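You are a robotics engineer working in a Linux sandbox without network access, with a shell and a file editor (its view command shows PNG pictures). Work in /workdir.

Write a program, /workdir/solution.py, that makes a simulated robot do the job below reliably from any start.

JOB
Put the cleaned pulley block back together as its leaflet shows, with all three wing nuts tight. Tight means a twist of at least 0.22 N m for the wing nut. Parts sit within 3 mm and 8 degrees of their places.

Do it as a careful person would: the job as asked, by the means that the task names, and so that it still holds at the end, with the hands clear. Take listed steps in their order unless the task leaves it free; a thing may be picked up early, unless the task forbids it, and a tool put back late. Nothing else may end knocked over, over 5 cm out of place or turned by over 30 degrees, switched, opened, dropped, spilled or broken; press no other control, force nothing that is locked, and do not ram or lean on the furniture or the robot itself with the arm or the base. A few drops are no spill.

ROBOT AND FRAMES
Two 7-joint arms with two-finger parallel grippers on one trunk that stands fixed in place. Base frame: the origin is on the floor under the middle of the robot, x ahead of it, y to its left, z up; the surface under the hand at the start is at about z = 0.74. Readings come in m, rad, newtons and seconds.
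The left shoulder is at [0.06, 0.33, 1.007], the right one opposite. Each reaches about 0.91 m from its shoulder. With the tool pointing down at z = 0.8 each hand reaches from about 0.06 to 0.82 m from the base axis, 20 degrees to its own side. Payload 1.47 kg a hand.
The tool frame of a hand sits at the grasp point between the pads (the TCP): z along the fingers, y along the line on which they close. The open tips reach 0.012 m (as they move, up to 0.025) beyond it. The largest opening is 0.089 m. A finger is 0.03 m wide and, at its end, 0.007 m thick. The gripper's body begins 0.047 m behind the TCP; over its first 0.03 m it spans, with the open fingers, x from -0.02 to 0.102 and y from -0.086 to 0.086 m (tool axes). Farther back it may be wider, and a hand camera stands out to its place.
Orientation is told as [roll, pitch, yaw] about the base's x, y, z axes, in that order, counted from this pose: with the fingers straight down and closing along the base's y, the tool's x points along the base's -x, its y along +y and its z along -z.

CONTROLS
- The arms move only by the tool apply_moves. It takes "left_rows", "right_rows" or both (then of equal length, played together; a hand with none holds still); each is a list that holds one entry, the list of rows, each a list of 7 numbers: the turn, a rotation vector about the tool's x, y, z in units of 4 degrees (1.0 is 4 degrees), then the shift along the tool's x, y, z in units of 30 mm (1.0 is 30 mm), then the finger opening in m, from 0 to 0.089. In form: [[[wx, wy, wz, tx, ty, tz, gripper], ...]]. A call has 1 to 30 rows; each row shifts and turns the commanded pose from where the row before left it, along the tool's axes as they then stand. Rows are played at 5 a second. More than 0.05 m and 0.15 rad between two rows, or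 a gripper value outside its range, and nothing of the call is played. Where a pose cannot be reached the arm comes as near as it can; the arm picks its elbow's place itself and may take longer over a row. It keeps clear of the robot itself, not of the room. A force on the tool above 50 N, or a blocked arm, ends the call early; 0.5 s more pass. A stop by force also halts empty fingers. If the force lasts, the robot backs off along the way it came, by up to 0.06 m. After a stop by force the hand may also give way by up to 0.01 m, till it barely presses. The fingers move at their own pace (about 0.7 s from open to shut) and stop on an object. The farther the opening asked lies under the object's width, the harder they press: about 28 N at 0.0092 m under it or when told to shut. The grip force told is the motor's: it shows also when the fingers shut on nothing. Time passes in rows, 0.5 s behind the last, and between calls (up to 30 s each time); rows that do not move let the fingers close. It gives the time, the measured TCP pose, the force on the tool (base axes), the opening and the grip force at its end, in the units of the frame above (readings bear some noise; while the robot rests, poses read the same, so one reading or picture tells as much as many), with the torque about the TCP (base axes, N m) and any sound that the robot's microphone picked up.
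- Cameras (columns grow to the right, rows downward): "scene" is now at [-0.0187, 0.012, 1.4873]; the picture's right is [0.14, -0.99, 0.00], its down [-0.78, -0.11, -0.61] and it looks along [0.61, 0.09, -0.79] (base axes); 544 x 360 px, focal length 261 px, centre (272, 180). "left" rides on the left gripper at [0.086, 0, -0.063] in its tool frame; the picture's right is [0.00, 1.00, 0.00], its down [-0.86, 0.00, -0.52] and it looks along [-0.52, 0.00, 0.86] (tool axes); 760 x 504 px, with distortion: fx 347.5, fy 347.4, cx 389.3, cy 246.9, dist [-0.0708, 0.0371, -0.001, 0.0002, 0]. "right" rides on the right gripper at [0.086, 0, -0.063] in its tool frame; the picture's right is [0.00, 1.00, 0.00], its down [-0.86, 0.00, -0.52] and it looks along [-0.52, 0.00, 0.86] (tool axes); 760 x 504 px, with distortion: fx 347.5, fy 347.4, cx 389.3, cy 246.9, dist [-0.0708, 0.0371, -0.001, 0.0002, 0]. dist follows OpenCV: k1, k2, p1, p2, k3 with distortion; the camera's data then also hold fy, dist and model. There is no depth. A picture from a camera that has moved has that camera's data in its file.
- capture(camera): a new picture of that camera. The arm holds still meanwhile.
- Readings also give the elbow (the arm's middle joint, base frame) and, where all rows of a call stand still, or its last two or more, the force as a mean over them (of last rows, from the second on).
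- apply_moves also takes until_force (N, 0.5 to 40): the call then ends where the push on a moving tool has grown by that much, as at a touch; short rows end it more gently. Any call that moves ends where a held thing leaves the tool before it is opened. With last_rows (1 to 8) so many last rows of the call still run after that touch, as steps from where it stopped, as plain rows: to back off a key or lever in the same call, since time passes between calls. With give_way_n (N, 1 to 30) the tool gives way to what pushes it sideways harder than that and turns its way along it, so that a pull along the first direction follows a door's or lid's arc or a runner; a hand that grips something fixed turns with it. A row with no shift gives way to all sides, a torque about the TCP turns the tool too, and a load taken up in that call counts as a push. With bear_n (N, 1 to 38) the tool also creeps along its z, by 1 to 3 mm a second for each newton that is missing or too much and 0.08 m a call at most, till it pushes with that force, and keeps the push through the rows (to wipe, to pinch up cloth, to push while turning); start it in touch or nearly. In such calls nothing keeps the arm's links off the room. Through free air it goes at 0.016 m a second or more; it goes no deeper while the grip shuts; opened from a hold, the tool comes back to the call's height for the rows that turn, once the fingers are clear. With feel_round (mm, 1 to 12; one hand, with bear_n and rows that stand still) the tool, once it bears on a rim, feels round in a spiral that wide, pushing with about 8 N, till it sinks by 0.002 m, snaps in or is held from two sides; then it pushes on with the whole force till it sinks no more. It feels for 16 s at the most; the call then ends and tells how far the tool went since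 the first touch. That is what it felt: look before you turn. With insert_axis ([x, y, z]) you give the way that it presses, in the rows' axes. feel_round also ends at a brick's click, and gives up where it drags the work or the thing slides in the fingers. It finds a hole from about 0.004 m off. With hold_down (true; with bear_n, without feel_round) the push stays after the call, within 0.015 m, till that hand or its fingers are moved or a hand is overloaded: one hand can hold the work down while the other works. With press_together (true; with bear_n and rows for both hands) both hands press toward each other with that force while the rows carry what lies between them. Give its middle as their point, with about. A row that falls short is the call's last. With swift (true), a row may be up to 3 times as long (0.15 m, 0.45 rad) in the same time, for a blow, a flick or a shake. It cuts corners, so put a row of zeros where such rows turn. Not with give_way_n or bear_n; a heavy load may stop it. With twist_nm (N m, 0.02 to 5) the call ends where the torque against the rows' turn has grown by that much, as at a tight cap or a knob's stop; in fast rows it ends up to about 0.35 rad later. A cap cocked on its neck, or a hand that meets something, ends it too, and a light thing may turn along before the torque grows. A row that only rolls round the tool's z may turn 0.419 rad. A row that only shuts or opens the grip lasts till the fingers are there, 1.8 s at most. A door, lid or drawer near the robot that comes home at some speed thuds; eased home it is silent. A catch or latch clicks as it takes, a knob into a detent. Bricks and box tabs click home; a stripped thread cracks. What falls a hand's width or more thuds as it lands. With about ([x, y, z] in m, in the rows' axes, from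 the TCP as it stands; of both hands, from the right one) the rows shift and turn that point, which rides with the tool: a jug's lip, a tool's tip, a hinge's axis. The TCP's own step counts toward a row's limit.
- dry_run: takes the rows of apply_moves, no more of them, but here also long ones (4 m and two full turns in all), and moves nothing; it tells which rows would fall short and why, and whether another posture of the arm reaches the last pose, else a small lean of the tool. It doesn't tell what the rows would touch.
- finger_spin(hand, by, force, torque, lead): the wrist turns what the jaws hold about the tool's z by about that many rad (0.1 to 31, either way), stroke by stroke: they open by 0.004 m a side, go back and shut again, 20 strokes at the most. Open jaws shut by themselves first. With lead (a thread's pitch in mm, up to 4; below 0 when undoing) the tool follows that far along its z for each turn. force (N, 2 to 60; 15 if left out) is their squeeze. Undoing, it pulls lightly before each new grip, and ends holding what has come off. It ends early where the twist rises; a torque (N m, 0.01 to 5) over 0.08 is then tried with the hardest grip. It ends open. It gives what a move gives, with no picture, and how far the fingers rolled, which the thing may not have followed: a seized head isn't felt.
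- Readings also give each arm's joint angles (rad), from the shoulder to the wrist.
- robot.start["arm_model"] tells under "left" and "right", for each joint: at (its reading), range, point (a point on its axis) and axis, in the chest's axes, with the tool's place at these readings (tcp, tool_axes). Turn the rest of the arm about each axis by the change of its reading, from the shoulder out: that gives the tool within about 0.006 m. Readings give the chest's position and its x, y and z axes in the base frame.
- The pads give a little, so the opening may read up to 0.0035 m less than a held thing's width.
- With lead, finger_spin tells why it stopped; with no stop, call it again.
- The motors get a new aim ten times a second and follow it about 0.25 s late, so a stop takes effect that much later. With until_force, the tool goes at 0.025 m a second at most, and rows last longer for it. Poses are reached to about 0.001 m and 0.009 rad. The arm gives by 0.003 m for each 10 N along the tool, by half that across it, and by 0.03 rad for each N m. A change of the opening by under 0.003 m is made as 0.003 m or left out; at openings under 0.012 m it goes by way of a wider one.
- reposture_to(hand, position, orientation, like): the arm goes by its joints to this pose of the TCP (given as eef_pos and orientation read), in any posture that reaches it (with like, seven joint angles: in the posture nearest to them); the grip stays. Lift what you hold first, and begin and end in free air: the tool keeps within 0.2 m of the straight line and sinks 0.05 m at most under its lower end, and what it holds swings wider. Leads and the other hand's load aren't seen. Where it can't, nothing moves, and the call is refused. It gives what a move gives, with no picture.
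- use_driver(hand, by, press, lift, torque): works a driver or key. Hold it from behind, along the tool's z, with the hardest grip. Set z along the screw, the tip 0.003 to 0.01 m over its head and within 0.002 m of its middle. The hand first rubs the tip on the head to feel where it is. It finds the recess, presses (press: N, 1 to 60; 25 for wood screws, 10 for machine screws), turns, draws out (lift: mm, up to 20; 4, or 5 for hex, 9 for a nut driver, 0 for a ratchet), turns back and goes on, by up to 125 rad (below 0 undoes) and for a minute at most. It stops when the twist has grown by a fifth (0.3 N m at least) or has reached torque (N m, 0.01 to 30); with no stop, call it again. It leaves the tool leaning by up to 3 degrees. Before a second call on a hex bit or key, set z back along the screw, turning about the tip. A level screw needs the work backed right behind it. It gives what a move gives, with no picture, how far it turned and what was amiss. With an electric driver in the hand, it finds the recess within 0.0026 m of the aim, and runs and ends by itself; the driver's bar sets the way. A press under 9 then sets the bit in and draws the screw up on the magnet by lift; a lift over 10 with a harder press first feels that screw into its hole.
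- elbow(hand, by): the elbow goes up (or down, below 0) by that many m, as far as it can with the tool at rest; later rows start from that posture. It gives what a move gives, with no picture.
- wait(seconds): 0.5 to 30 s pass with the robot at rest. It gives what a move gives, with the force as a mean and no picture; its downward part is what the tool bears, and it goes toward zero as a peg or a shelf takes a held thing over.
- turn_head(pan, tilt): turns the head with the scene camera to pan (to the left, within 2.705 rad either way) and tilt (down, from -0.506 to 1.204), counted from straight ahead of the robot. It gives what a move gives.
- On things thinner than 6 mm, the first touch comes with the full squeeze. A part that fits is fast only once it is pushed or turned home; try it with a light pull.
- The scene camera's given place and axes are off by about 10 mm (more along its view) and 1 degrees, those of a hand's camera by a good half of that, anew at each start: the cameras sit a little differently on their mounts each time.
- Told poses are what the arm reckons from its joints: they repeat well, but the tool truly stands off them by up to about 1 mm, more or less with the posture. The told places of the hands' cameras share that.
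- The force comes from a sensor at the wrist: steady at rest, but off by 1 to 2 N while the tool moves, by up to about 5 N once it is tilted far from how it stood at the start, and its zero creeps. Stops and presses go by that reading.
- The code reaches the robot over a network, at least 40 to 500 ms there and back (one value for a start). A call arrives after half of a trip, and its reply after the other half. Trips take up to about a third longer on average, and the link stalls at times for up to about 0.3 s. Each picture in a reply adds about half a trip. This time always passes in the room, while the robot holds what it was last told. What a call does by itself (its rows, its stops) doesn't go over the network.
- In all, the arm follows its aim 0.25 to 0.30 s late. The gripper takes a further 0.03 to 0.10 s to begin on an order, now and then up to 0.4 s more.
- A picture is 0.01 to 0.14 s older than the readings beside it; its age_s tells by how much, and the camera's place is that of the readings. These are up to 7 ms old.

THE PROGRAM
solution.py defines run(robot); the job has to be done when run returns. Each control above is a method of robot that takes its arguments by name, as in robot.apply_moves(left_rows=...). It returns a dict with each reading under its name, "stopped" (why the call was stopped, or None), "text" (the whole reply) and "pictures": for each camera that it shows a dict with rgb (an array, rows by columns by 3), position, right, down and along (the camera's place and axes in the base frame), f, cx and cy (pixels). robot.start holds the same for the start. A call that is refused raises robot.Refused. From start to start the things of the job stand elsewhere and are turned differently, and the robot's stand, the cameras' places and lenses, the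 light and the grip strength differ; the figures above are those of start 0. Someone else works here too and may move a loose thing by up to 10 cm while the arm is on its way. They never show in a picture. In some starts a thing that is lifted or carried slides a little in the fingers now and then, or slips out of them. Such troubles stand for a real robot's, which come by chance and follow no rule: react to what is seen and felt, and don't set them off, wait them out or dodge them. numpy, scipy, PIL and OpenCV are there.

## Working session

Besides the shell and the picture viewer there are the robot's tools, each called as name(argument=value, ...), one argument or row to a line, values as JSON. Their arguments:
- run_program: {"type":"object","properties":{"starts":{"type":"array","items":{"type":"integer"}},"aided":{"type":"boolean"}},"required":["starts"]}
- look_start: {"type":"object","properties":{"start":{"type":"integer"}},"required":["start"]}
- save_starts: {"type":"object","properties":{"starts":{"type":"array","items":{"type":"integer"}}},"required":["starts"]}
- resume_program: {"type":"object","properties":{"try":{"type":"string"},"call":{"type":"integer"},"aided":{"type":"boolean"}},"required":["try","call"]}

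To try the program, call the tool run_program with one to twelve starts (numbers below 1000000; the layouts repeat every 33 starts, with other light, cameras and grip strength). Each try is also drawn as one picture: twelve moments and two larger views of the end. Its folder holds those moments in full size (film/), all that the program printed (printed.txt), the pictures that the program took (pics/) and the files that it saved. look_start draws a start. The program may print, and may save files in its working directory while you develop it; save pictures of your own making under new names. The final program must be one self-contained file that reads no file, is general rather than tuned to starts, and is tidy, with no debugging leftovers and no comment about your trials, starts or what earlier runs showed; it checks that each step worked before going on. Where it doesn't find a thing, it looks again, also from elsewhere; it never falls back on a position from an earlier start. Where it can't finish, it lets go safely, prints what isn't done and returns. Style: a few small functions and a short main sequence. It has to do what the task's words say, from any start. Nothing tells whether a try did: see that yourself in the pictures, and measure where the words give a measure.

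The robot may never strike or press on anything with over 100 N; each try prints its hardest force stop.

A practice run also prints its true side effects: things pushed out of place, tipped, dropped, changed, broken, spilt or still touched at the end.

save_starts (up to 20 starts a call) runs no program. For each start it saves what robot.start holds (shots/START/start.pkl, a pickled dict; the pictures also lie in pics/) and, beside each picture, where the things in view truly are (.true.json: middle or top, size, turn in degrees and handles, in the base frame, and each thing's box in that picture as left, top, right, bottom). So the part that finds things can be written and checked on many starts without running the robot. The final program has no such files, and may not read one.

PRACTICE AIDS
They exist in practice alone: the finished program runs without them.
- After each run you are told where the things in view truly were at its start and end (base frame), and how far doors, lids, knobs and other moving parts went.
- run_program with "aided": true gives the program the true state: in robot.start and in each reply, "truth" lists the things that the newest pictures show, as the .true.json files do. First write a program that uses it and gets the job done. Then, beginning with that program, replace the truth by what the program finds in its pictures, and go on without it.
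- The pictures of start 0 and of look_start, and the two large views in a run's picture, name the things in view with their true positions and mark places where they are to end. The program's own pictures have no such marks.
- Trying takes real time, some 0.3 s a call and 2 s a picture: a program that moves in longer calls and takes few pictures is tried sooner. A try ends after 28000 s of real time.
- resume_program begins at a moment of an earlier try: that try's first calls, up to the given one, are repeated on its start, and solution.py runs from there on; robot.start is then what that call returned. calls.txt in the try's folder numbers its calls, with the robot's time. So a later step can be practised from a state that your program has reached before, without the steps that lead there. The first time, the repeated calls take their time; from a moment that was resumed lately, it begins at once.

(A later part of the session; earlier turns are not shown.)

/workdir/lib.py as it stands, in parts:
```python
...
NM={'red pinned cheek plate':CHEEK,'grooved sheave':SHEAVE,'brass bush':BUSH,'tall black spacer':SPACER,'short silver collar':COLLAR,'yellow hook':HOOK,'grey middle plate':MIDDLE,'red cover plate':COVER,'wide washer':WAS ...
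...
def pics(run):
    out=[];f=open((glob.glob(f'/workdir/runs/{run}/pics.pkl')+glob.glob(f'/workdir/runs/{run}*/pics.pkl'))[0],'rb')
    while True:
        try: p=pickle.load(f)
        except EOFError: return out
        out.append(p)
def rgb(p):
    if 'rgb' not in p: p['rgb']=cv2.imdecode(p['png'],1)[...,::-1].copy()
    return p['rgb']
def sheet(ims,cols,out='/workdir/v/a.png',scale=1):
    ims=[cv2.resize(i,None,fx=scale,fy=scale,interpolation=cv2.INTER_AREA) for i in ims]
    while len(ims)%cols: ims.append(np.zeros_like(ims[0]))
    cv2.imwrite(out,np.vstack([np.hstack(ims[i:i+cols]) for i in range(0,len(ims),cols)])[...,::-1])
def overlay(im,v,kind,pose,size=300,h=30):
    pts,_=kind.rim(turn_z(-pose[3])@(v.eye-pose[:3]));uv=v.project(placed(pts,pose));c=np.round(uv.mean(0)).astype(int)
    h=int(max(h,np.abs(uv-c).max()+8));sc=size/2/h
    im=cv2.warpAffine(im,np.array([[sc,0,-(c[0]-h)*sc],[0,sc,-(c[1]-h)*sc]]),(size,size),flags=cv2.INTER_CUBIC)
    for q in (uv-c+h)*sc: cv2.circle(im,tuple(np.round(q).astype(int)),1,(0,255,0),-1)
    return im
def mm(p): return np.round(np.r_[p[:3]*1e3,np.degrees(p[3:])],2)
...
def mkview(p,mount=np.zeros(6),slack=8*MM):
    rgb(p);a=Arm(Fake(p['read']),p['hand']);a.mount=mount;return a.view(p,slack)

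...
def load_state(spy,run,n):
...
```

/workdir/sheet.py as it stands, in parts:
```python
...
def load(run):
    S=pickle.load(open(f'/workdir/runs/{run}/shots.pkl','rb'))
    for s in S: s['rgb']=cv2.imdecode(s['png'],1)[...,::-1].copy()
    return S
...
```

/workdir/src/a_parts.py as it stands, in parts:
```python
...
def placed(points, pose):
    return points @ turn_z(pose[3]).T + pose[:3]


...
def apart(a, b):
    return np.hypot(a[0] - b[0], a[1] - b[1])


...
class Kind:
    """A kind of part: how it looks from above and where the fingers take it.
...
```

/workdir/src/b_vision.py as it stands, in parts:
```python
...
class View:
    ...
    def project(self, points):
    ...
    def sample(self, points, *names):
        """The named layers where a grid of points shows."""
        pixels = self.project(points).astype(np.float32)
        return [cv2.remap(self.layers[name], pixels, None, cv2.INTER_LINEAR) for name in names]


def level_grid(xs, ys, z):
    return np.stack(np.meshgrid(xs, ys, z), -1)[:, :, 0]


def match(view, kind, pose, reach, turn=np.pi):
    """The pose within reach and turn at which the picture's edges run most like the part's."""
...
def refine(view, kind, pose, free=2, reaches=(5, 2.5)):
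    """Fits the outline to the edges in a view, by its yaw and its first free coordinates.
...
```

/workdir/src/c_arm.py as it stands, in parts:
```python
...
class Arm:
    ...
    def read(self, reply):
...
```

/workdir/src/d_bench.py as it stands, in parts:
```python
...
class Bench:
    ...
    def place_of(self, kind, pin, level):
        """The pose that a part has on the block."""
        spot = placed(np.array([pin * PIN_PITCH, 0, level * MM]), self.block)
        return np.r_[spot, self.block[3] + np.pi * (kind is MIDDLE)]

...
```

run_program(
  starts=[1,2,5,6,8],
  aided=true,
)

```text
start 1: the program ran to its end; ended at 521 s after 235 calls; force stops 0; side effects: none; picture: runs/024_start1/film.png
truly, at the start (base frame, m): red pinned cheek plate middle [0.517, -0.044, 0.77], turned 115.0 degrees; grooved sheave middle [0.557, 0.388, 0.748], turned -30.0 degrees; brass bush middle [0.545, 0.175, 0.749], turned -133.0 degrees; tall black spacer middle [0.45, 0.274, 0.749], turned 171.0 degrees; short silver collar middle [0.599, 0.293, 0.746], turned 127.0 degrees; grooved sheave middle [0.69, 0.308, 0.748], turned -69.0 degrees; brass bush middle [0.524, 0.457, 0.749], turned -123.0 degrees; tall black spacer middle [0.686, 0.462, 0.749], turned -120.0 degrees; short silver collar middle [0.529, -0.18, 0.746], turned -155.0 degrees; yellow hook middle [0.461, 0.47, 0.748], turned 86.0 degrees; grey middle plate middle [0.648, -0.106, 0.756], turned -112.0 degrees; red cover plate middle [0.737, -0.127, 0.756], turned -112.0 degrees; wide washer middle [0.698, 0.227, 0.756], turned -95.0 degrees; wide washer middle [0.693, 0.172, 0.756], turned -95.0 degrees; wide washer middle [0.688, 0.117, 0.756], turned -95.0 degrees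; wing nut middle [0.372, -0.093, 0.749], turned 41.0 degrees
truly, at the end (base frame, m): red pinned cheek plate middle [0.438, 0.011, 0.77], turned 13.0 degrees; grooved sheave middle [0.557, 0.388, 0.748], turned -30.0 degrees; brass bush middle [0.433, 0.21, 0.75], turned -54.0 degrees; tall black spacer middle [0.452, 0.297, 0.748], turned -141.0 degrees; short silver collar middle [0.43, 0.305, 0.75], turned 152.0 degrees; grooved sheave middle [0.69, 0.308, 0.748], turned -69.0 degrees; brass bush middle [0.401, 0.338, 0.75], turned -96.0 degrees; yellow hook middle [0.505, 0.28, 0.748], turned 104.0 degrees; grey middle plate middle [0.427, -0.115, 0.742], turned -112.0 degrees; red cover plate middle [0.737, -0.127, 0.756], turned -112.0 degrees; wide washer middle [0.486, 0.131, 0.741], turned -105.0 degrees; wing nut middle [0.372, -0.093, 0.749], turned 41.0 degrees; wing nut middle [0.353, 0.113, 0.748], turned 48.0 degrees; wing nut middle [0.451, 0.149, 0.746], turned 176.0 degrees; rusty size fourteen socket middle [0.515, -0.45, 0.753], turned -90.0 degrees; rusty size twenty-four socket middle [0.515, -0.385, 0.758], turned -90.0 degrees

start 2: the program ran to its end; ended at 687 s after 263 calls; force stops 1, the hardest at 62 N; side effects: none; picture: runs/024_start2/film.png
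truly, at the start (base frame, m): red pinned cheek plate middle [0.488, 0.161, 0.77], turned -120.0 degrees; grooved sheave middle [0.486, 0.343, 0.748], turned -115.0 degrees; brass bush middle [0.604, 0.143, 0.749], turned -7.0 degrees; tall black spacer middle [0.589, 0.031, 0.749], turned 167.0 degrees; short silver collar middle [0.441, -0.127, 0.746], turned 70.0 degrees; grooved sheave middle [0.576, 0.487, 0.748], turned 54.0 degrees; brass bush middle [0.652, 0.263, 0.749], turned 133.0 degrees; tall black spacer middle [0.694, 0.268, 0.749], turned 84.0 degrees; short silver collar middle [0.741, 0.269, 0.746], turned -2.0 degrees; yellow hook middle [0.682, 0.438, 0.748], turned 102.0 degrees; grey middle plate middle [0.68, -0.182, 0.756], turned -85.0 degrees; red cover plate middle [0.769, -0.161, 0.756], turned -85.0 degrees; wide washer middle [0.734, 0.163, 0.756], turned -116.0 degrees; wide washer middle [0.71, 0.114, 0.756], turned -116.0 degrees; wide washer middle [0.685, 0.065, 0.756], turned -116.0 degrees; wing nut middle [0.645, -0.055, 0.749], turned 156.0 degrees
truly, at the end (base frame, m): red pinned cheek plate middle [0.528, 0.047, 0.77], turned 140.0 degrees; grooved sheave middle [0.486, 0.343, 0.748], turned -115.0 degrees; brass bush middle [0.4, 0.155, 0.749], turned 119.0 degrees; grooved sheave middle [0.576, 0.487, 0.748], turned 54.0 degrees; tall black spacer middle [0.403, 0.233, 0.748], turned -78.0 degrees; yellow hook middle [0.394, 0.242, 0.748], turned 113.0 degrees; grey middle plate middle [0.43, -0.181, 0.742], turned -86.0 degrees; red cover plate middle [0.769, -0.161, 0.756], turned -85.0 degrees; wide washer middle [0.491, 0.176, 0.741], turned -110.0 degrees; wide washer middle [0.71, 0.114, 0.756], turned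 -116.0 degrees; rusty size fourteen socket middle [0.565, -0.45, 0.753], turned -90.0 degrees; rusty size twenty-four socket middle [0.565, -0.385, 0.758], turned -90.0 degrees; rusty size seventeen socket middle [0.565, -0.32, 0.754], turned -90.0 degrees; rusty size twenty-two socket middle [0.63, -0.45, 0.756], turned -90.0 degrees; rusty size twelve socket middle [0.63, -0.385, 0.752], turned -90.0 degrees; rusty size nineteen socket middle [0.63, -0.32, 0.755], turned -90.0 degrees

start 5: the program ran to its end; ended at 644 s after 291 calls; force stops 0; side effects: none; picture: runs/024_start5/film.png
truly, at the start (base frame, m): red pinned cheek plate middle [0.356, -0.096, 0.77], turned 120.0 degrees; grooved sheave middle [0.604, 0.374, 0.748], turned 46.0 degrees; brass bush middle [0.353, 0.381, 0.749], turned -5.0 degrees; tall black spacer middle [0.51, 0.302, 0.749], turned 111.0 degrees; short silver collar middle [0.503, -0.008, 0.746], turned -74.0 degrees; grooved sheave middle [0.543, 0.098, 0.748], turned 141.0 degrees; brass bush middle [0.509, 0.195, 0.749], turned 161.0 degrees; tall black spacer middle [0.614, 0.067, 0.749], turned 56.0 degrees; short silver collar middle [0.55, 0.019, 0.746], turned -94.0 degrees; yellow hook middle [0.351, 0.256, 0.748], turned -22.0 degrees; grey middle plate middle [0.635, -0.134, 0.756], turned -95.0 degrees; red cover plate middle [0.726, -0.13, 0.756], turned -95.0 degrees; wide washer middle [0.683, 0.213, 0.756], turned -82.0 degrees; wide washer middle [0.691, 0.159, 0.756], turned -82.0 degrees; wide washer middle [0.698, 0.104, 0.756], turned -82.0 degrees; wing nut middle [0.479, -0.108, 0.749], turned -34.0 degrees
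truly, at the end (base frame, m):

start 6: the program ran to its end; ended at 669 s after 264 calls; force stops 0; side effects: none; picture: runs/024_start6/film.png
truly, at the start (base frame, m): red pinned cheek plate middle [0.454, 0.187, 0.77], turned -3.0 degrees; grooved sheave middle [0.52, 0.533, 0.748], turned 84.0 degrees; brass bush middle [0.719, 0.481, 0.749], turned -107.0 degrees; tall black spacer middle [0.6, 0.027, 0.749], turned 69.0 degrees; short silver collar middle [0.748, 0.294, 0.746], turned 62.0 degrees; grooved sheave middle [0.632, 0.485, 0.748], turned 61.0 degrees; brass bush middle [0.576, 0.09, 0.749], turned -7.0 degrees; tall black spacer middle [0.506, 0.068, 0.749], turned 39.0 degrees; short silver collar middle [0.514, -0.068, 0.746], turned -126.0 degrees; yellow hook middle [0.456, 0.356, 0.748], turned -178.0 degrees; grey middle plate middle [0.648, -0.07, 0.756], turned -106.0 degrees; red cover plate middle [0.739, -0.082, 0.756], turned -106.0 degrees; wide washer middle [0.576, 0.239, 0.756], turned -57.0 degrees; wide washer middle [0.606, 0.193, 0.756], turned -57.0 degrees; wide washer middle [0.636, 0.147, 0.756], turned -57.0 degrees; wing nut middle [0.373, -0.154, 0.749], turned -147.0 degrees
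truly, at the end (base frame, m): red pinned cheek plate middle [0.43, -0.002, 0.77], turned -90.0 degrees; grooved sheave middle [0.52, 0.533, 0.748], turned 84.0 degrees; tall black spacer middle [0.506, 0.072, 0.749], turned 81.0 degrees; grooved sheave middle [0.632, 0.485, 0.748], turned 61.0 degrees; brass bush middle [0.387, 0.091, 0.75], turned -21.0 degrees; tall black spacer middle [0.472, 0.12, 0.748], turned 28.0 degrees; yellow hook middle [0.456, 0.3, 0.748], turned 165.0 degrees; grey middle plate middle [0.489, -0.083, 0.752], turned -110.0 degrees; red cover plate middle [0.739, -0.082, 0.756], turned -106.0 degrees; wide washer middle [0.39, 0.17, 0.741], turned -44.0 degrees; wing nut middle [0.396, -0.059, 0.747], turned 122.0 degrees; wing nut middle [0.449, -0.192, 0.746], turned -37.0 degrees; wing nut middle [0.463, 0.078, 0.746], turned -34.0 degrees; rusty size fourteen socket middle [0.515, -0.4, 0.753], turned -90.0 degrees; rusty size twenty-four socket middle [0.515, -0.335, 0.758], turned -90.0 degrees; rusty size twenty-two socket middle [0.58, -0.4, 0.756], turned -90.0 degrees

start 8: the program ran to its end; ended at 690 s after 256 calls; force stops 0; side effects: none; picture: runs/024_start8/film.png
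truly, at the start (base frame, m): red pinned cheek plate middle [0.562, 0.09, 0.77], turned -52.0 degrees; grooved sheave middle [0.624, 0.433, 0.748], turned -177.0 degrees; brass bush middle [0.52, 0.391, 0.749], turned 157.0 degrees; tall black spacer middle [0.462, 0.187, 0.749], turned -67.0 degrees; short silver collar middle [0.794, -0.09, 0.746], turned 147.0 degrees; grooved sheave middle [0.405, 0.223, 0.748], turned -85.0 degrees; brass bush middle [0.468, 0.261, 0.749], turned -63.0 degrees; tall black spacer middle [0.436, 0.134, 0.749], turned 131.0 degrees; short silver collar middle [0.373, 0.105, 0.746], turned 168.0 degrees; yellow hook middle [0.615, 0.296, 0.748], turned -131.0 degrees; grey middle plate middle [0.621, -0.086, 0.756], turned -93.0 degrees; red cover plate middle [0.711, -0.079, 0.756], turned -93.0 degrees; wide washer middle [0.692, 0.179, 0.756], turned -98.0 degrees; wide washer middle [0.684, 0.125, 0.756], turned -98.0 degrees; wide washer middle [0.676, 0.07, 0.756], turned -98.0 degrees; wing nut middle [0.53, 0.256, 0.749], turned 174.0 degrees
truly, at the end (base frame, m): red pinned cheek plate middle [0.43, -0.013, 0.77], turned 0.0 degrees; grooved sheave middle [0.624, 0.433, 0.748], turned -177.0 degrees; brass bush middle [0.527, 0.426, 0.749], turned 178.0 degrees; tall black spacer middle [0.462, 0.17, 0.749], turned -57.0 degrees; grooved sheave middle [0.405, 0.223, 0.748], turned -85.0 degrees; brass bush middle [0.437, 0.278, 0.75], turned -41.0 degrees; tall black spacer middle [0.419, 0.125, 0.748], turned 154.0 degrees; short silver collar middle [0.489, 0.094, 0.746], turned 156.0 degrees; yellow hook middle [0.485, 0.32, 0.748], turned -103.0 degrees; grey middle plate middle [0.465, -0.128, 0.742], turned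 -92.0 degrees; red cover plate middle [0.711, -0.079, 0.756], turned -93.0 degrees; wing nut middle [0.408, 0.347, 0.749], turned 163.0 degrees; wing nut middle [0.378, -0.15, 0.749], turned -36.0 degrees; wing nut middle [0.426, -0.079, 0.747], turned 3.0 degrees; rusty size fourteen socket middle [0.515, -0.45, 0.753], turned -90.0 degrees; rusty size twenty-four socket middle [0.515, -0.385, 0.758], turned -90.0 degrees
```

```bash
cd /workdir && grep -h -B3 "force on\|force above\|over 50\|force stop" runs/024_start2/log.txt | cut -c1-260 | head; grep -h TROUBLE runs/024*/log.txt | cut -c1-120; cat > t15.py <<'EOF'
from lib import *
import re
D=[]
for s in (1,2,5,6,8):
    run=f'024_start{s}';L=open(f'runs/{run}/log.txt').read();P={p['n']:p for p in pics(run)}
    for n,name,h,sp,spot,side in re.findall(r'\[(\d+)\] DROP ([a-z ]+) ([\d.]+) ([\d.]+) \[(.*?)\] (\w+)',L):
        p=P[int(n)];spot=np.array(spot.split(),float)/1e3
        T=[t for t in p['truth'] if NM.get(t['name']) and NM[t['name']].name==name] if isinstance(p['truth'],list) else None
        if T is None: print(type(p['truth']),list(p['truth'])[:5]);sys.exit()
        t=min(T,key=lambda t:apart(t['centre'],spot)) if T else None
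        D.append((run,int(n),name,h,sp,side,t,spot))
        if t: print(s,n,name,h,sp,'dist',round(apart(t['centre'],spot)*1e3),t['centre'][2],t['size'],t['yaw'])
        else: print(s,n,name,h,sp,'not seen')
pickle.dump(D,open('drops.pkl','wb'))
EOF
python t15.py | sort -k3,3 | head -90
```

```text
[30]     apply l 2  [0.4946, 0.1675, 0.787] [0.0, 0.1, -120.6] F [-0.2, 0.3, -0.1] M [0.13, 0.07, -0.01] w 0.012 28.0 q [0.12, 0.29, 0.24, 2.26, -0.13, 0.6, 1.49] t 73.3 
[30] gripped 0.012 [-0.11  0.46 -0.41 -0.05  0.11]
[31]     apply l 30  [0.4807, 0.0294, 0.8019] [0.1, 0.1, 90.0] F [0.1, -0.3, -3.5] M [0.03, 0.03, 0.01] w 0.012 27.9 q [0.03, 0.47, 0.62, 2.03, -0.39, 0.76, -0.68] t 80.3 
[32]     apply l 7 {'until_force': 4} [0.4808, 0.0291, 0.7871] [0.0, 0.1, 90.1] F [0.3, -0.4, -2.7] M [0.05, 0.02, 0.0] w 0.012 27.7 q [0.05, 0.5, 0.6, 2.04, -0.42, 0.73, -0.66] t 82.6 stopped in row 7 (left hand): the force on the tool changed by as much as w
--
[245]     apply r 2  [0.6458, -0.0555, 0.7671] [-0.1, -0.1, 155.9] F [-0.8, -0.8, -0.9] M [0.12, -0.11, 0.02] w 0.0152 27.3 q [0.55, 0.85, -0.16, 1.39, 0.15, 0.92, 0.78] t 640.6 
[245] gripped 0.0152 [ 1.43 -1.3  -0.53  0.33 -0.06]
[246]     apply r 15  [0.5321, 0.0305, 0.8248] [-1.9, -0.2, 155.9] F [-6.9, -5.8, 32.6] M [0.37, 0.31, 0.18] w 0.0152 28.1 q [0.75, 0.56, -0.13, 1.71, 0.12, 0.85, 0.99] t 644.6 
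[247]     apply r 3  [0.5342, 0.0316, 0.8252] [-1.4, 0.1, 155.9] F [0.0, -1.6, 1.9] M [0.13, -0.02, 0.03] w 0.0152 28.0 q [0.76, 0.56, -0.13, 1.69, 0.1, 0.87, 1.0] t 646.0 stopped in row 3 (right hand): the force on the tool passed its limit at 62
[247] TROUBLE the right arm has not got where it was sent
[163] TROUBLE the bush has been moved
[247] TROUBLE the right arm has not got where it was sent
[192] TROUBLE the left arm has not got where it was sent
[288] TROUBLE the right arm has not got where it was sent
[31] TROUBLE the left arm has not got where it was sent
[126] TROUBLE the wing nut has been moved
1 109 bush 0.034 0.015 dist 39 0.75 [0.019, 0.019, 0.018] -54.0
1 157 bush 0.034 0.03 dist 36 0.75 [0.019, 0.019, 0.018] -96.0
2 119 bush 0.072 0.015 dist 42 0.749 [0.019, 0.019, 0.018] 119.0
5 131 bush 0.072 0.03 not seen
6 130 bush 0.072 0.03 dist 71 0.749 [0.019, 0.019, 0.018] -56.0
6 181 bush 0.034 0.015 dist 30 0.75 [0.019, 0.019, 0.018] -21.0
8 119 bush 0.034 0.03 dist 35 0.749 [0.019, 0.019, 0.018] -49.0
8 160 bush 0.072 0.03 dist 30 0.75 [0.019, 0.019, 0.018] -41.0
1 134 collar 0.034 0.015 dist 34 0.75 [0.02, 0.02, 0.012] -160.0
1 89 collar 0.072 0.03 dist 39 0.75 [0.02, 0.02, 0.012] 153.0
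2 149 collar 0.072 0.03 dist 33 0.75 [0.02, 0.02, 0.012] 4.0
2 92 collar 0.072 0.03 dist 28 0.75 [0.02, 0.02, 0.012] 56.0
5 111 collar 0.072 0.015 not seen
5 159 collar 0.034 0.03 not seen
6 106 collar 0.034 0.03 dist 34 0.746 [0.02, 0.02, 0.012] -130.0
6 155 collar 0.072 0.03 dist 11 0.746 [0.02, 0.02, 0.012] -144.0
8 140 collar 0.034 0.015 dist 12 0.746 [0.02, 0.02, 0.012] 156.0
8 97 collar 0.034 0.03 dist 22 0.746 [0.02, 0.02, 0.012] 153.0
1 179 hook 0.072 0.03 dist 21 0.748 [0.091, 0.05, 0.016] 104.0
2 192 hook 0.072 0.03 dist 51 0.748 [0.091, 0.05, 0.016] 113.0
5 224 hook 0.034 0.015 not seen
6 211 hook 0.034 0.015 dist 6 0.748 [0.091, 0.05, 0.016] 165.0
8 194 hook 0.072 0.03 dist 15 0.748 [0.091, 0.05, 0.016] -103.0
1 234 middle plate 0.034 0.03 dist 37 0.742 [0.123, 0.06, 0.004] -112.0
2 262 middle plate 0.072 0.03 dist 37 0.742 [0.123, 0.06, 0.004] -86.0
6 263 middle plate 0.034 0.03 dist 55 0.752 [0.123, 0.06, 0.004] -110.0
8 255 middle plate 0.072 0.03 dist 27 0.742 [0.123, 0.06, 0.004] -92.0
1 147 spacer 0.072 0.03 dist 67 0.748 [0.016, 0.016, 0.018] -141.0
1 99 spacer 0.034 0.015 dist 24 0.748 [0.016, 0.016, 0.018] -142.0
2 107 spacer 0.072 0.03 dist 25 0.748 [0.016, 0.016, 0.018] -162.0
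2 159 spacer 0.072 0.03 dist 57 0.748 [0.016, 0.016, 0.018] 143.0
5 121 spacer 0.034 0.015 not seen
5 174 spacer 0.072 0.03 not seen
6 120 spacer 0.072 0.015 dist 2 0.748 [0.016, 0.016, 0.018] 28.0
6 171 spacer 0.034 0.015 dist 14 0.749 [0.016, 0.016, 0.018] 81.0
8 107 spacer 0.072 0.03 dist 11 0.748 [0.016, 0.016, 0.018] 154.0
8 150 spacer 0.034 0.03 dist 19 0.749 [0.016, 0.016, 0.018] -57.0
1 199 washer 0.034 0.03 dist 16 0.741 [0.022, 0.022, 0.002] -105.0
2 221 washer 0.034 0.03 dist 25 0.741 [0.022, 0.022, 0.002] -110.0
5 254 washer 0.034 0.03 not seen
6 239 washer 0.072 0.03 dist 30 0.741 [0.022, 0.022, 0.002] -44.0
8 214 washer 0.072 0.03 dist 10 0.741 [0.022, 0.022, 0.002] -101.0
1 119 wing nut 0.072 0.03 dist 17 0.749 [0.034, 0.015, 0.018] 167.0
1 168 wing nut 0.034 0.03 dist 24 0.749 [0.034, 0.015, 0.018] 145.0
1 189 wing nut 0.072 0.015 dist 13 0.749 [0.034, 0.015, 0.018] 144.0
1 209 wing nut 0.034 0.03 dist 26 0.749 [0.034, 0.015, 0.018] 143.0
1 219 wing nut 0.072 0.03 dist 63 0.746 [0.034, 0.015, 0.018] 176.0
1 79 wing nut 0.072 0.03 dist 66 0.747 [0.034, 0.015, 0.018] 173.0
2 134 wing nut 0.072 0.03 dist 45 0.746 [0.034, 0.015, 0.018] 80.0
2 179 wing nut 0.072 0.03 dist 17 0.749 [0.034, 0.015, 0.018] -67.0
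2 208 wing nut 0.072 0.03 dist 23 0.749 [0.034, 0.015, 0.018] -68.0
2 239 wing nut 0.034 0.03 dist 22 0.749 [0.034, 0.015, 0.018] -73.0
2 82 wing nut 0.034 0.03 dist 31 0.749 [0.034, 0.015, 0.018] 65.0
5 147 wing nut 0.072 0.03 not seen
5 208 wing nut 0.034 0.03 not seen
5 240 wing nut 0.034 0.015 not seen
5 267 wing nut 0.034 0.015 not seen
5 281 wing nut 0.034 0.03 not seen
5 96 wing nut 0.072 0.015 dist 13 0.749 [0.034, 0.015, 0.018] -58.0
6 145 wing nut 0.072 0.03 dist 90 0.746 [0.034, 0.015, 0.018] -34.0
6 196 wing nut 0.072 0.015 dist 8 0.749 [0.034, 0.015, 0.018] -4.0
6 226 wing nut 0.072 0.015 dist 32 0.746 [0.034, 0.015, 0.018] -37.0
6 253 wing nut 0.072 0.03 dist 32 0.746 [0.034, 0.015, 0.018] -37.0
6 96 wing nut 0.072 0.03 dist 11 0.749 [0.034, 0.015, 0.018] -3.0
8 184 wing nut 0.072 0.015 dist 14 0.749 [0.034, 0.015, 0.018] 176.0
8 204 wing nut 0.072 0.03 dist 60 0.749 [0.034, 0.015, 0.018] -180.0
8 227 wing nut 0.034 0.03 dist 34 0.747 [0.034, 0.015, 0.018] 3.0
8 241 wing nut 0.072 0.03 dist 12 0.749 [0.034, 0.015, 0.018] 163.0
8 84 wing nut 0.034 0.015 dist 16 0.749 [0.034, 0.015, 0.018] -37.0
```

```bash
cd /workdir && cat > t16.py <<'EOF'
from lib import *
D=pickle.load(open('drops.pkl','rb'));ims=[]
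C={}
for run,n,name,h,sp,side,t,spot in sorted(D,key=lambda d:d[2]):
    if not t: continue
    z=round(t['centre'][2]*1e3)
    if (name,z) in [('bush',749),('collar',746),('spacer',749),('wing nut',749),('hook',748),('washer',741),('middle plate',742)]: continue
    if run not in C: C[run]={p['n']:p for p in pics(run)}
    p=C[run][n];job=load_state(None,run,n);arm=[a for a in job.arms if a.side==side][0]
    v=mkview(p,arm.mount);c=v.project(np.array(t['centre']));hh=32 if 'plate' not in name else 130;sc=100/hh
    im=cv2.warpAffine(rgb(p),np.array([[sc,0,-(c[0]-hh)*sc],[0,sc,-(c[1]-hh)*sc]]),(200,200),flags=cv2.INTER_CUBIC)
    cv2.putText(im,f'{run[9:]} {n} z{z}',(2,14),0,0.5,(0,0,255),1);ims.append(im)
sheet(ims,7)
EOF
python t16.py; grep -h -B1 -A3 "TROUBLE" runs/024_start5/log.txt | cut -c1-260
```

```text
[192]     apply l 14  [0.483, 0.2793, 0.8403] [0.2, 0.0, -179.9] F [-0.3, 0.2, 0.1] M [-0.02, -0.03, 0.01] w 0.0 20.8 q [0.68, 0.06, -0.56, 2.38, 0.06, 0.71, 0.08] t 404.1 stopped in row 7 (left hand): the held thing left the tool; the commanded p
[192] TROUBLE the left arm has not got where it was sent
[193]     apply l 2  [0.483, 0.2792, 0.8403] [0.2, 0.0, -179.9] F [-0.4, 0.2, 0.1] M [-0.02, -0.05, 0.01] w 0.0079 0.0 q [0.68, 0.06, -0.56, 2.38, 0.06, 0.71, 0.08] t 405.3 
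[194]     apply l 5  [0.4832, 0.2795, 0.8603] [0.2, 0.0, -179.9] F [-0.1, 0.1, -0.3] M [0.0, 0.0, 0.0] w 0.0079 0.1 q [0.68, 0.01, -0.56, 2.36, 0.02, 0.77, 0.11] t 406.9 
[195]     apply l 19  [0.4191, 0.4399, 1.0197] [-0.1, -0.1, 90.2] F [-0.2, 0.0, 0.2] M [0.0, -0.02, 0.0] w 0.0079 0.1 q [0.66, -0.53, -0.79, 2.22, -0.38, 1.33, -1.52] t 411.3 
--
[288]     apply r 16  [0.635, -0.1108, 0.8517] [0.1, -0.1, -95.3] F [0.6, 0.5, 0.0] M [-0.07, 0.08, -0.01] w 0.0 22.2 q [0.07, 0.64, 0.38, 1.53, -0.26, 1.02, -0.96] t 636.2 stopped in row 5 (right hand): the held thing left the tool; the commanded 
[288] TROUBLE the right arm has not got where it was sent
[289]     apply r 2  [0.6349, -0.1105, 0.8516] [0.1, -0.1, -95.2] F [0.5, 0.5, -0.1] M [-0.07, 0.06, -0.01] w 0.0079 0.2 q [0.07, 0.64, 0.38, 1.53, -0.26, 1.02, -0.96] t 637.5 
[290]     apply r 5  [0.635, -0.1109, 0.8599] [0.1, -0.1, -95.2] F [0.3, 0.4, -0.1] M [-0.06, 0.04, -0.01] w 0.0079 0.1 q [0.07, 0.62, 0.38, 1.53, -0.26, 1.04, -0.96] t 639.0 
[291]     apply r 21  [0.4195, -0.4406, 1.0195] [0.1, -0.1, -90.1] F [0.5, 0.5, -0.1] M [-0.07, 0.07, -0.01] w 0.0079 0.1 q [-0.4, -0.35, 0.09, 2.24, 0.03, 1.25, -1.89] t 643.8 
```

View /workdir/v/a.png

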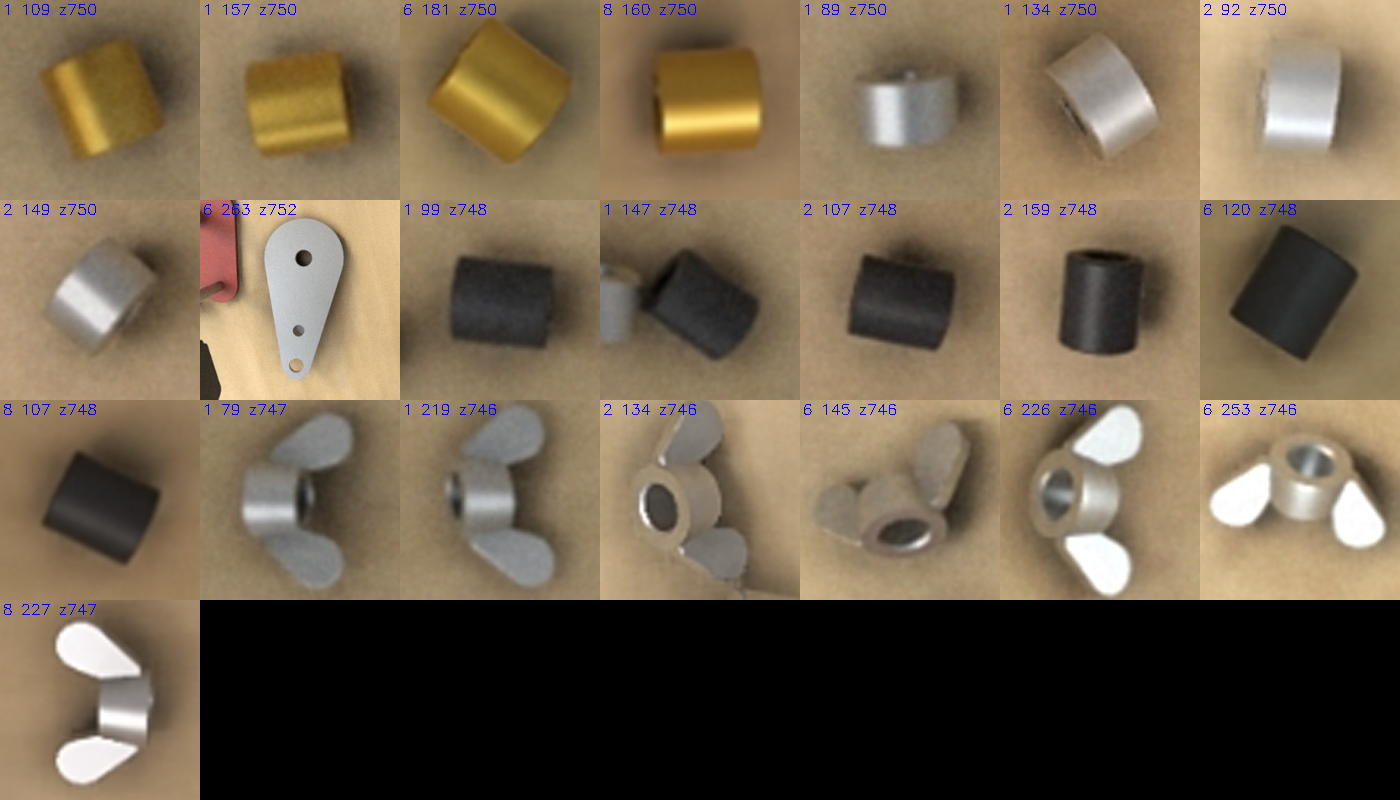

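View /workdir/runs/024_start5/film.png

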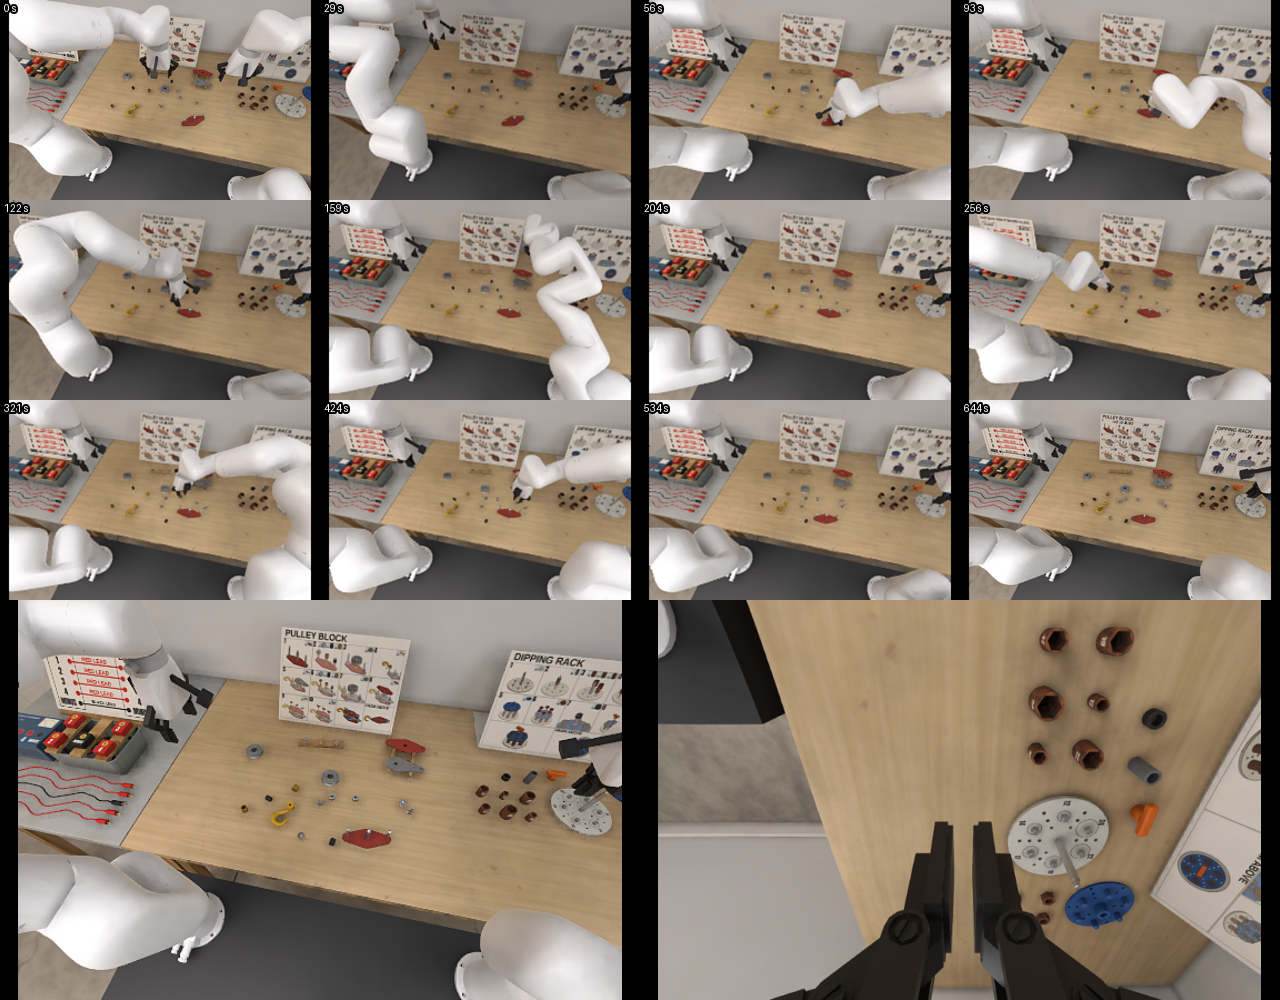

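```bash
cd /workdir && cat > t17.py <<'EOF'
from lib import *
def box(length,width): return [(x*(length/2-1),y*(width/2-1),1) for x in(-1,1) for y in(-1,1)]
F={COLLAR:Kind('c','grey',[(box(12,20),7,13)],symmetry=np.pi,width=20),
SPACER:Kind('s','black',[(box(18,16),6,10)],symmetry=np.pi,width=16),
BUSH:Kind('b','yellow',[(box(18,19),7,12)],symmetry=np.pi,width=19),
NUT:Kind('n','grey',[([(6,-4.5,2),(6,4.5,2),(11,-4,3),(11,4,3)],7,7)]+[([(0,11.8*s,4.8),(7,7.5*s,1.2)],6,6) for s in(-1,1)],symmetry=2*np.pi,width=34)}
D=pickle.load(open('drops.pkl','rb'));ims=[];C={}
if __name__=='__main__':
  for run,n,name,h,sp,side,t,spot in sorted(D,key=lambda d:d[2]):
    if not t or NM[t['name']] not in F: continue
    kind=NM[t['name']];z=round(t['centre'][2]*1e3)
    up=(name,z) in [('bush',749),('collar',746),('spacer',749),('wing nut',749)]
    if run not in C: C[run]={p['n']:p for p in pics(run)}
    p=C[run][n];job=load_state(None,run,n);arm=[a for a in job.arms if a.side==side][0]
    v=mkview(p,arm.mount,2*MM);c=np.array(t['centre']);out=[]
    for k in (kind,F[kind]):
        r=match(v,k,np.r_[c[:2],TABLE,0],0.012);f=refine(v,k,r.pose)
        out.append(f'{r.score:.2f} {f.score:.2f} {mm(f.pose-np.r_[c,0])[[0,1,3]].round(0)}')
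    span=np.linspace(-4,4,17)*MM
    g=placed(level_grid(span,span,k.top),f.pose);b=v.sample(g,'black')[0]
    print(run[9:],n,name,'UP ' if up else 'LIE',*out,'yaw',t['yaw'],'along/across %.3f %.3f'%(b.mean(0).std(),b.mean(1).std()),sep=' | ')
    if not up: ims.append(overlay(rgb(p),v,k,f.pose,200,30))
  sheet(ims,7)
EOF
python t17.py
```

```text
1 | 109 | bush | LIE | 0.83 0.36 [ 0. -1.  0.] | 0.95 0.88 [  0.  -0. -54.] | yaw | -54.0 | along/across 0.570 0.087
1 | 157 | bush | LIE | 0.87 0.38 [-1. -1.  0.] | 0.93 0.83 [-1. -1. 85.] | yaw | -96.0 | along/across 0.216 0.050
2 | 119 | bush | UP  | 0.95 0.67 [-0. -0.  0.] | 0.75 0.44 [-1.  0. 37.] | yaw | 119.0 | along/across 0.165 0.230
6 | 130 | bush | UP  | 0.94 0.90 [2. 1. 0.] | 0.76 0.29 [  1.   0. -26.] | yaw | -56.0 | along/across 0.161 0.375
6 | 181 | bush | LIE | 0.88 0.49 [1. 1. 0.] | 0.95 0.96 [  1.   0. -21.] | yaw | -21.0 | along/across 0.518 0.009
8 | 119 | bush | UP  | 0.95 0.72 [-1. -1.  0.] | 0.75 0.33 [-1. -2.  7.] | yaw | -49.0 | along/across 0.132 0.346
8 | 160 | bush | LIE | 0.88 0.41 [-1. -1.  0.] | 0.95 0.92 [ -1.  -1. -40.] | yaw | -41.0 | along/across 0.898 0.014
1 | 89 | collar | LIE | 0.31 0.21 [ 3. -4.  0.] | 0.86 0.49 [-1. -3. 65.] | yaw | 153.0 | along/across 0.019 0.768
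1 | 134 | collar | LIE | 0.30 0.26 [ 3. -2.  0.] | 0.90 0.41 [  0.  -1. -72.] | yaw | -160.0 | along/across 0.053 0.378
2 | 92 | collar | LIE | 0.28 0.10 [2. 0. 0.] | 0.82 0.39 [ -1.  -2. -34.] | yaw | 56.0 | along/across 0.019 0.235
2 | 149 | collar | LIE | 0.32 0.24 [-9.  2.  0.] | 0.79 0.41 [  0.   2. -87.] | yaw | 4.0 | along/across 0.009 0.684
6 | 106 | collar | UP  | 0.99 0.99 [1. 1. 0.] | 0.58 0.22 [ 0. -0. 73.] | yaw | -130.0 | along/across 0.755 0.415
6 | 155 | collar | UP  | 0.99 0.99 [0. 1. 0.] | 0.54 0.22 [ 0.  1. 61.] | yaw | -144.0 | along/across 0.533 0.516
8 | 97 | collar | UP  | 0.99 0.91 [-1. -0.  0.] | 0.54 0.27 [-1.  0. 54.] | yaw | 153.0 | along/across 0.502 0.491
8 | 140 | collar | UP  | 0.99 0.93 [-1.  0.  0.] | 0.62 0.24 [-1.  0. 59.] | yaw | 156.0 | along/across 0.537 0.463
1 | 99 | spacer | LIE | 0.66 0.36 [ 4. -7.  0.] | 0.91 0.75 [ -0.  -1. -50.] | yaw | -142.0 | along/across 0.027 0.125
1 | 147 | spacer | LIE | 0.76 0.39 [ 1. -0.  0.] | 0.83 0.39 [ -0.  -1. -48.] | yaw | -141.0 | along/across 0.021 0.117
2 | 107 | spacer | LIE | 0.71 0.39 [ 1. -1.  0.] | 0.93 0.70 [ -0.  -0. -72.] | yaw | -162.0 | along/across 0.033 0.179
2 | 159 | spacer | LIE | 0.81 0.42 [-0. -1.  0.] | 0.87 0.61 [ 0.  0. 53.] | yaw | 143.0 | along/across 0.012 0.280
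6 | 120 | spacer | LIE | 0.63 0.36 [ 1. -1.  0.] | 0.96 0.95 [  2.   0. -62.] | yaw | 28.0 | along/across 0.006 0.064
6 | 171 | spacer | UP  | 0.98 1.00 [1. 1. 0.] | 0.80 0.39 [  2.   1. -62.] | yaw | 81.0 | along/across 0.221 0.194
8 | 107 | spacer | LIE | 0.74 0.39 [ 4. -1.  0.] | 0.93 0.82 [-1. -0. 64.] | yaw | 154.0 | along/across 0.008 0.211
8 | 150 | spacer | UP  | 0.97 0.97 [-1. -0.  0.] | 0.80 0.36 [-1. -0. 32.] | yaw | -57.0 | along/across 0.210 0.164
1 | 79 | wing nut | LIE | 0.30 0.13 [  7.  -3. -50.] | 0.87 0.54 [-1. -3. 82.] | yaw | 173.0 | along/across 0.214 0.081
1 | 119 | wing nut | UP  | 0.96 0.84 [ -0.  -1. -12.] | 0.46 0.22 [11. 10. 21.] | yaw | 167.0 | along/across 0.168 0.179
1 | 168 | wing nut | UP  | 0.94 0.89 [  0.  -1. -35.] | 0.35 0.24 [   8.    3. -153.] | yaw | 145.0 | along/across 0.250 0.114
1 | 189 | wing nut | UP  | 0.94 0.88 [  0.  -1. -36.] | 0.40 0.26 [-8. -6. 28.] | yaw | 144.0 | along/across 0.113 0.038
1 | 209 | wing nut | UP  | 0.94 0.89 [  1.  -1. -36.] | 0.33 0.21 [  -2.    5. -144.] | yaw | 143.0 | along/across 0.245 0.332
1 | 219 | wing nut | LIE | 0.36 0.31 [  4.   3. -74.] | 0.74 0.59 [ 0. -4. 86.] | yaw | 176.0 | along/across 0.509 0.182
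2 | 82 | wing nut | UP  | 0.93 0.71 [-1.  0. 65.] | 0.33 0.18 [  0.  -3. 155.] | yaw | 65.0 | along/across 0.459 0.355
2 | 134 | wing nut | LIE | 0.30 0.23 [ 3.  3. 81.] | 0.70 0.57 [  2.   0. 169.] | yaw | 80.0 | along/across 0.253 0.048
2 | 179 | wing nut | UP  | 0.92 0.67 [ -0.   1. -66.] | 0.31 0.24 [   6.    8. -132.] | yaw | -67.0 | along/across 0.408 0.075
2 | 208 | wing nut | UP  | 0.93 0.68 [ -1.   1. -68.] | 0.31 0.17 [-3.  3.  7.] | yaw | -68.0 | along/across 0.762 0.630
2 | 239 | wing nut | UP  | 0.89 0.75 [ -1.   1. -72.] | 0.47 0.36 [  11.   -1. -111.] | yaw | -73.0 | along/across 0.335 0.341
5 | 96 | wing nut | UP  | 0.93 0.83 [ -0.   0. -58.] | 0.34 0.22 [-10.  -1.   6.] | yaw | -58.0 | along/across 0.136 0.035
6 | 96 | wing nut | UP  | 0.92 0.87 [ 1.  1. -2.] | 0.32 0.20 [ -4.  -3. 105.] | yaw | -3.0 | along/across 0.282 0.438
6 | 145 | wing nut | LIE | 0.31 0.25 [  5.   2. -34.] | 0.59 0.43 [   2.    4. -119.] | yaw | -34.0 | along/across 0.102 0.091
6 | 196 | wing nut | UP  | 0.94 0.89 [-0.  1. -3.] | 0.33 0.17 [ 2. -9. 13.] | yaw | -4.0 | along/across 0.041 0.206
6 | 226 | wing nut | LIE | 0.38 0.19 [-4.  1. 30.] | 0.79 0.67 [-1. -2. 53.] | yaw | -37.0 | along/across 0.314 0.234
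6 | 253 | wing nut | LIE | 0.33 0.23 [ -3.  -1. -35.] | 0.78 0.66 [-1. -2. 54.] | yaw | -37.0 | along/across 0.237 0.215
8 | 84 | wing nut | UP  | 0.95 0.83 [ -0.  -2. -37.] | 0.35 0.25 [-8. -6. 26.] | yaw | -37.0 | along/across 0.137 0.010
8 | 184 | wing nut | UP  | 0.95 0.88 [-0. -0. -4.] | 0.32 0.20 [-4. -8. 62.] | yaw | 176.0 | along/across 0.184 0.023
8 | 204 | wing nut | UP  | 0.94 0.80 [-1. -0.  0.] | 0.36 0.18 [ -3.  -3. 131.] | yaw | -180.0 | along/across 0.403 0.635
8 | 227 | wing nut | LIE | 0.35 0.33 [ 2. -4. 50.] | 0.84 0.53 [ -2.   4. -86.] | yaw | 3.0 | along/across 0.306 0.171
8 | 241 | wing nut | UP  | 0.94 0.87 [ -1.  -1. -16.] | 0.35 0.29 [ -2.   9. -81.] | yaw | 163.0 | along/across 0.191 0.022
```

View /workdir/v/a.png

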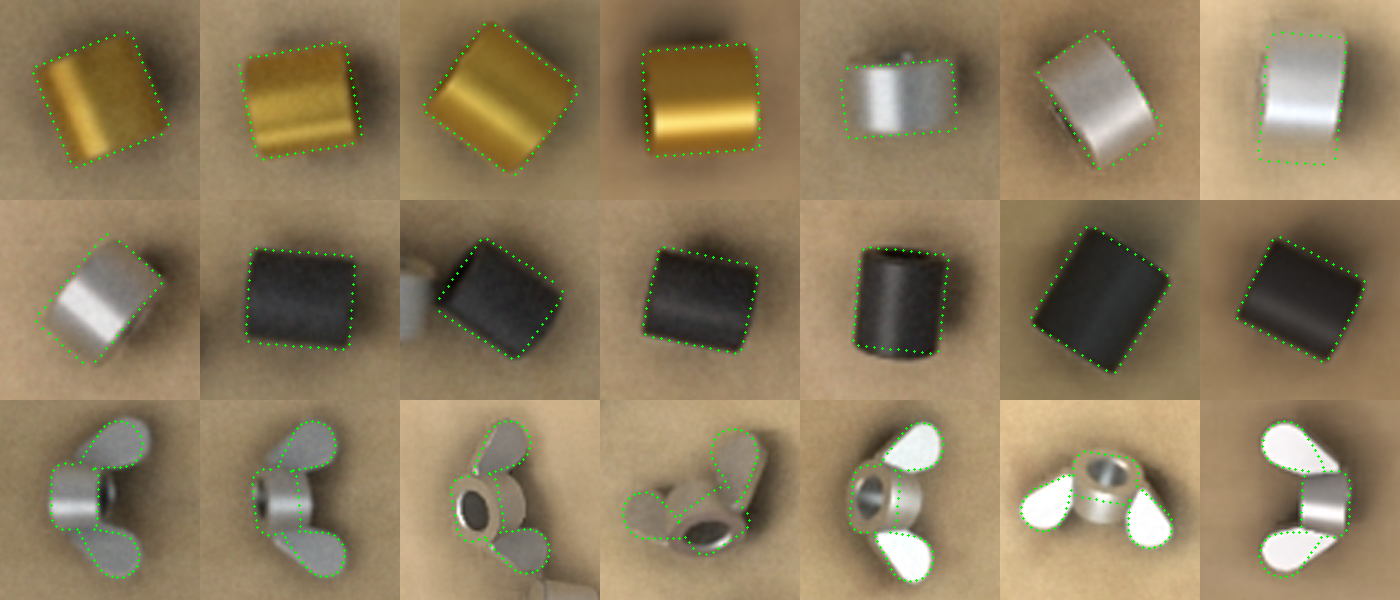

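```bash
cd /workdir && cat > t18.py <<'EOF'
from lib import *
import re,collections
R=collections.defaultdict(lambda:[[],[]])
for run in ['023_start0','023_start9','023_start15','023_start27','023_start22','015_start4','015_start13']:
    L=open(f'runs/{run}/log.txt').read();P={p['n']:p for p in pics(run)}
    S=[int(n) for n in re.findall(r'\[(\d+)\] STATE',L)]
    ons=[(int(n),k,float(sc)) for n,k,sc in re.findall(r'\[(\d+)\] on ([a-z ]+) ([-\d.]+)',L)]
    for s in S:
        job=load_state(None,run,s);B=job.bench;i=len(B.stack)-2
        if i>=len(LEAFLET) or i<1: continue
        n=max(m for m in P if m<=s);p=P[n];arm=[a for a in job.arms if a.side==p['hand']][0];v=mkview(p,arm.mount,2*MM)
        for j,w in((i-1,0),(i,1)):
            k=LEAFLET[j][0];pl=B.place_of(*LEAFLET[j]);R[j,k.name][w].append(round(match(v,k,pl,2*MM,0.3).score,2))
for k in sorted(R): print(k,'on',sorted(R[k][0]),'off',sorted(R[k][1]))
EOF
python t18.py
```

```text
(0, 'collar') on [0.72, 0.76, 0.76, 0.78, 0.84, 0.84, 0.85] off []
(1, 'spacer') on [0.73, 0.76, 0.78, 0.84, 0.84, 0.86, 0.88] off [0.45, 0.47, 0.56, 0.56, 0.57, 0.57, 0.58]
(2, 'bush') on [0.92, 0.94, 0.94, 0.95, 0.95, 0.95, 0.96] off [-0.07, -0.02, -0.02, -0.01, -0.01, 0.0, 0.01]
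(3, 'sheave') on [0.99, 0.99, 0.99, 0.99, 0.99, 0.99, 0.99] off [-0.16, -0.16, -0.15, -0.14, -0.12, -0.12, -0.11]
(4, 'hook') on [0.85, 0.93, 0.96, 0.96, 0.96, 0.96, 0.97] off [-0.15, -0.11, -0.1, -0.08, -0.06, -0.06, -0.04]
(5, 'middle plate') on [0.66, 0.78, 0.89, 0.92, 0.93, 0.95, 0.97] off [0.15, 0.21, 0.25, 0.27, 0.27, 0.29, 0.31]
(6, 'collar') on [0.7, 0.72, 0.73, 0.77, 0.8, 0.89, 0.93] off [-0.16, -0.13, -0.11, -0.1, -0.1, -0.06, 0.04]
(7, 'spacer') on [0.62, 0.66, 0.68, 0.69, 0.71, 0.72, 0.72] off [0.26, 0.31, 0.35, 0.37, 0.37, 0.4, 0.47]
(8, 'bush') on [0.98, 0.99, 0.99, 0.99, 0.99, 0.99, 0.99] off [0.28, 0.29, 0.3, 0.3, 0.3, 0.31, 0.31]
(9, 'sheave') on [0.55, 0.58, 0.62, 0.67, 0.95, 0.98] off [0.77, 0.79, 0.79, 0.8, 0.8, 0.81, 0.81]
(10, 'cover plate') on [0.94, 0.94, 0.96, 0.96, 0.96, 0.96] off [0.03, 0.03, 0.06, 0.06, 0.1, 0.12]
(11, 'washer') on [0.69, 0.71, 0.74, 0.74, 0.85, 0.86] off [-0.12, -0.1, -0.08, -0.07, -0.02, -0.01]
(12, 'washer') on [0.94, 0.96, 0.97, 0.97, 0.98, 0.98] off [-0.16, -0.16, -0.13, -0.13, -0.11, -0.06]
(13, 'washer') on [] off [-0.16, -0.13, -0.13, -0.12, -0.11, -0.1]
```

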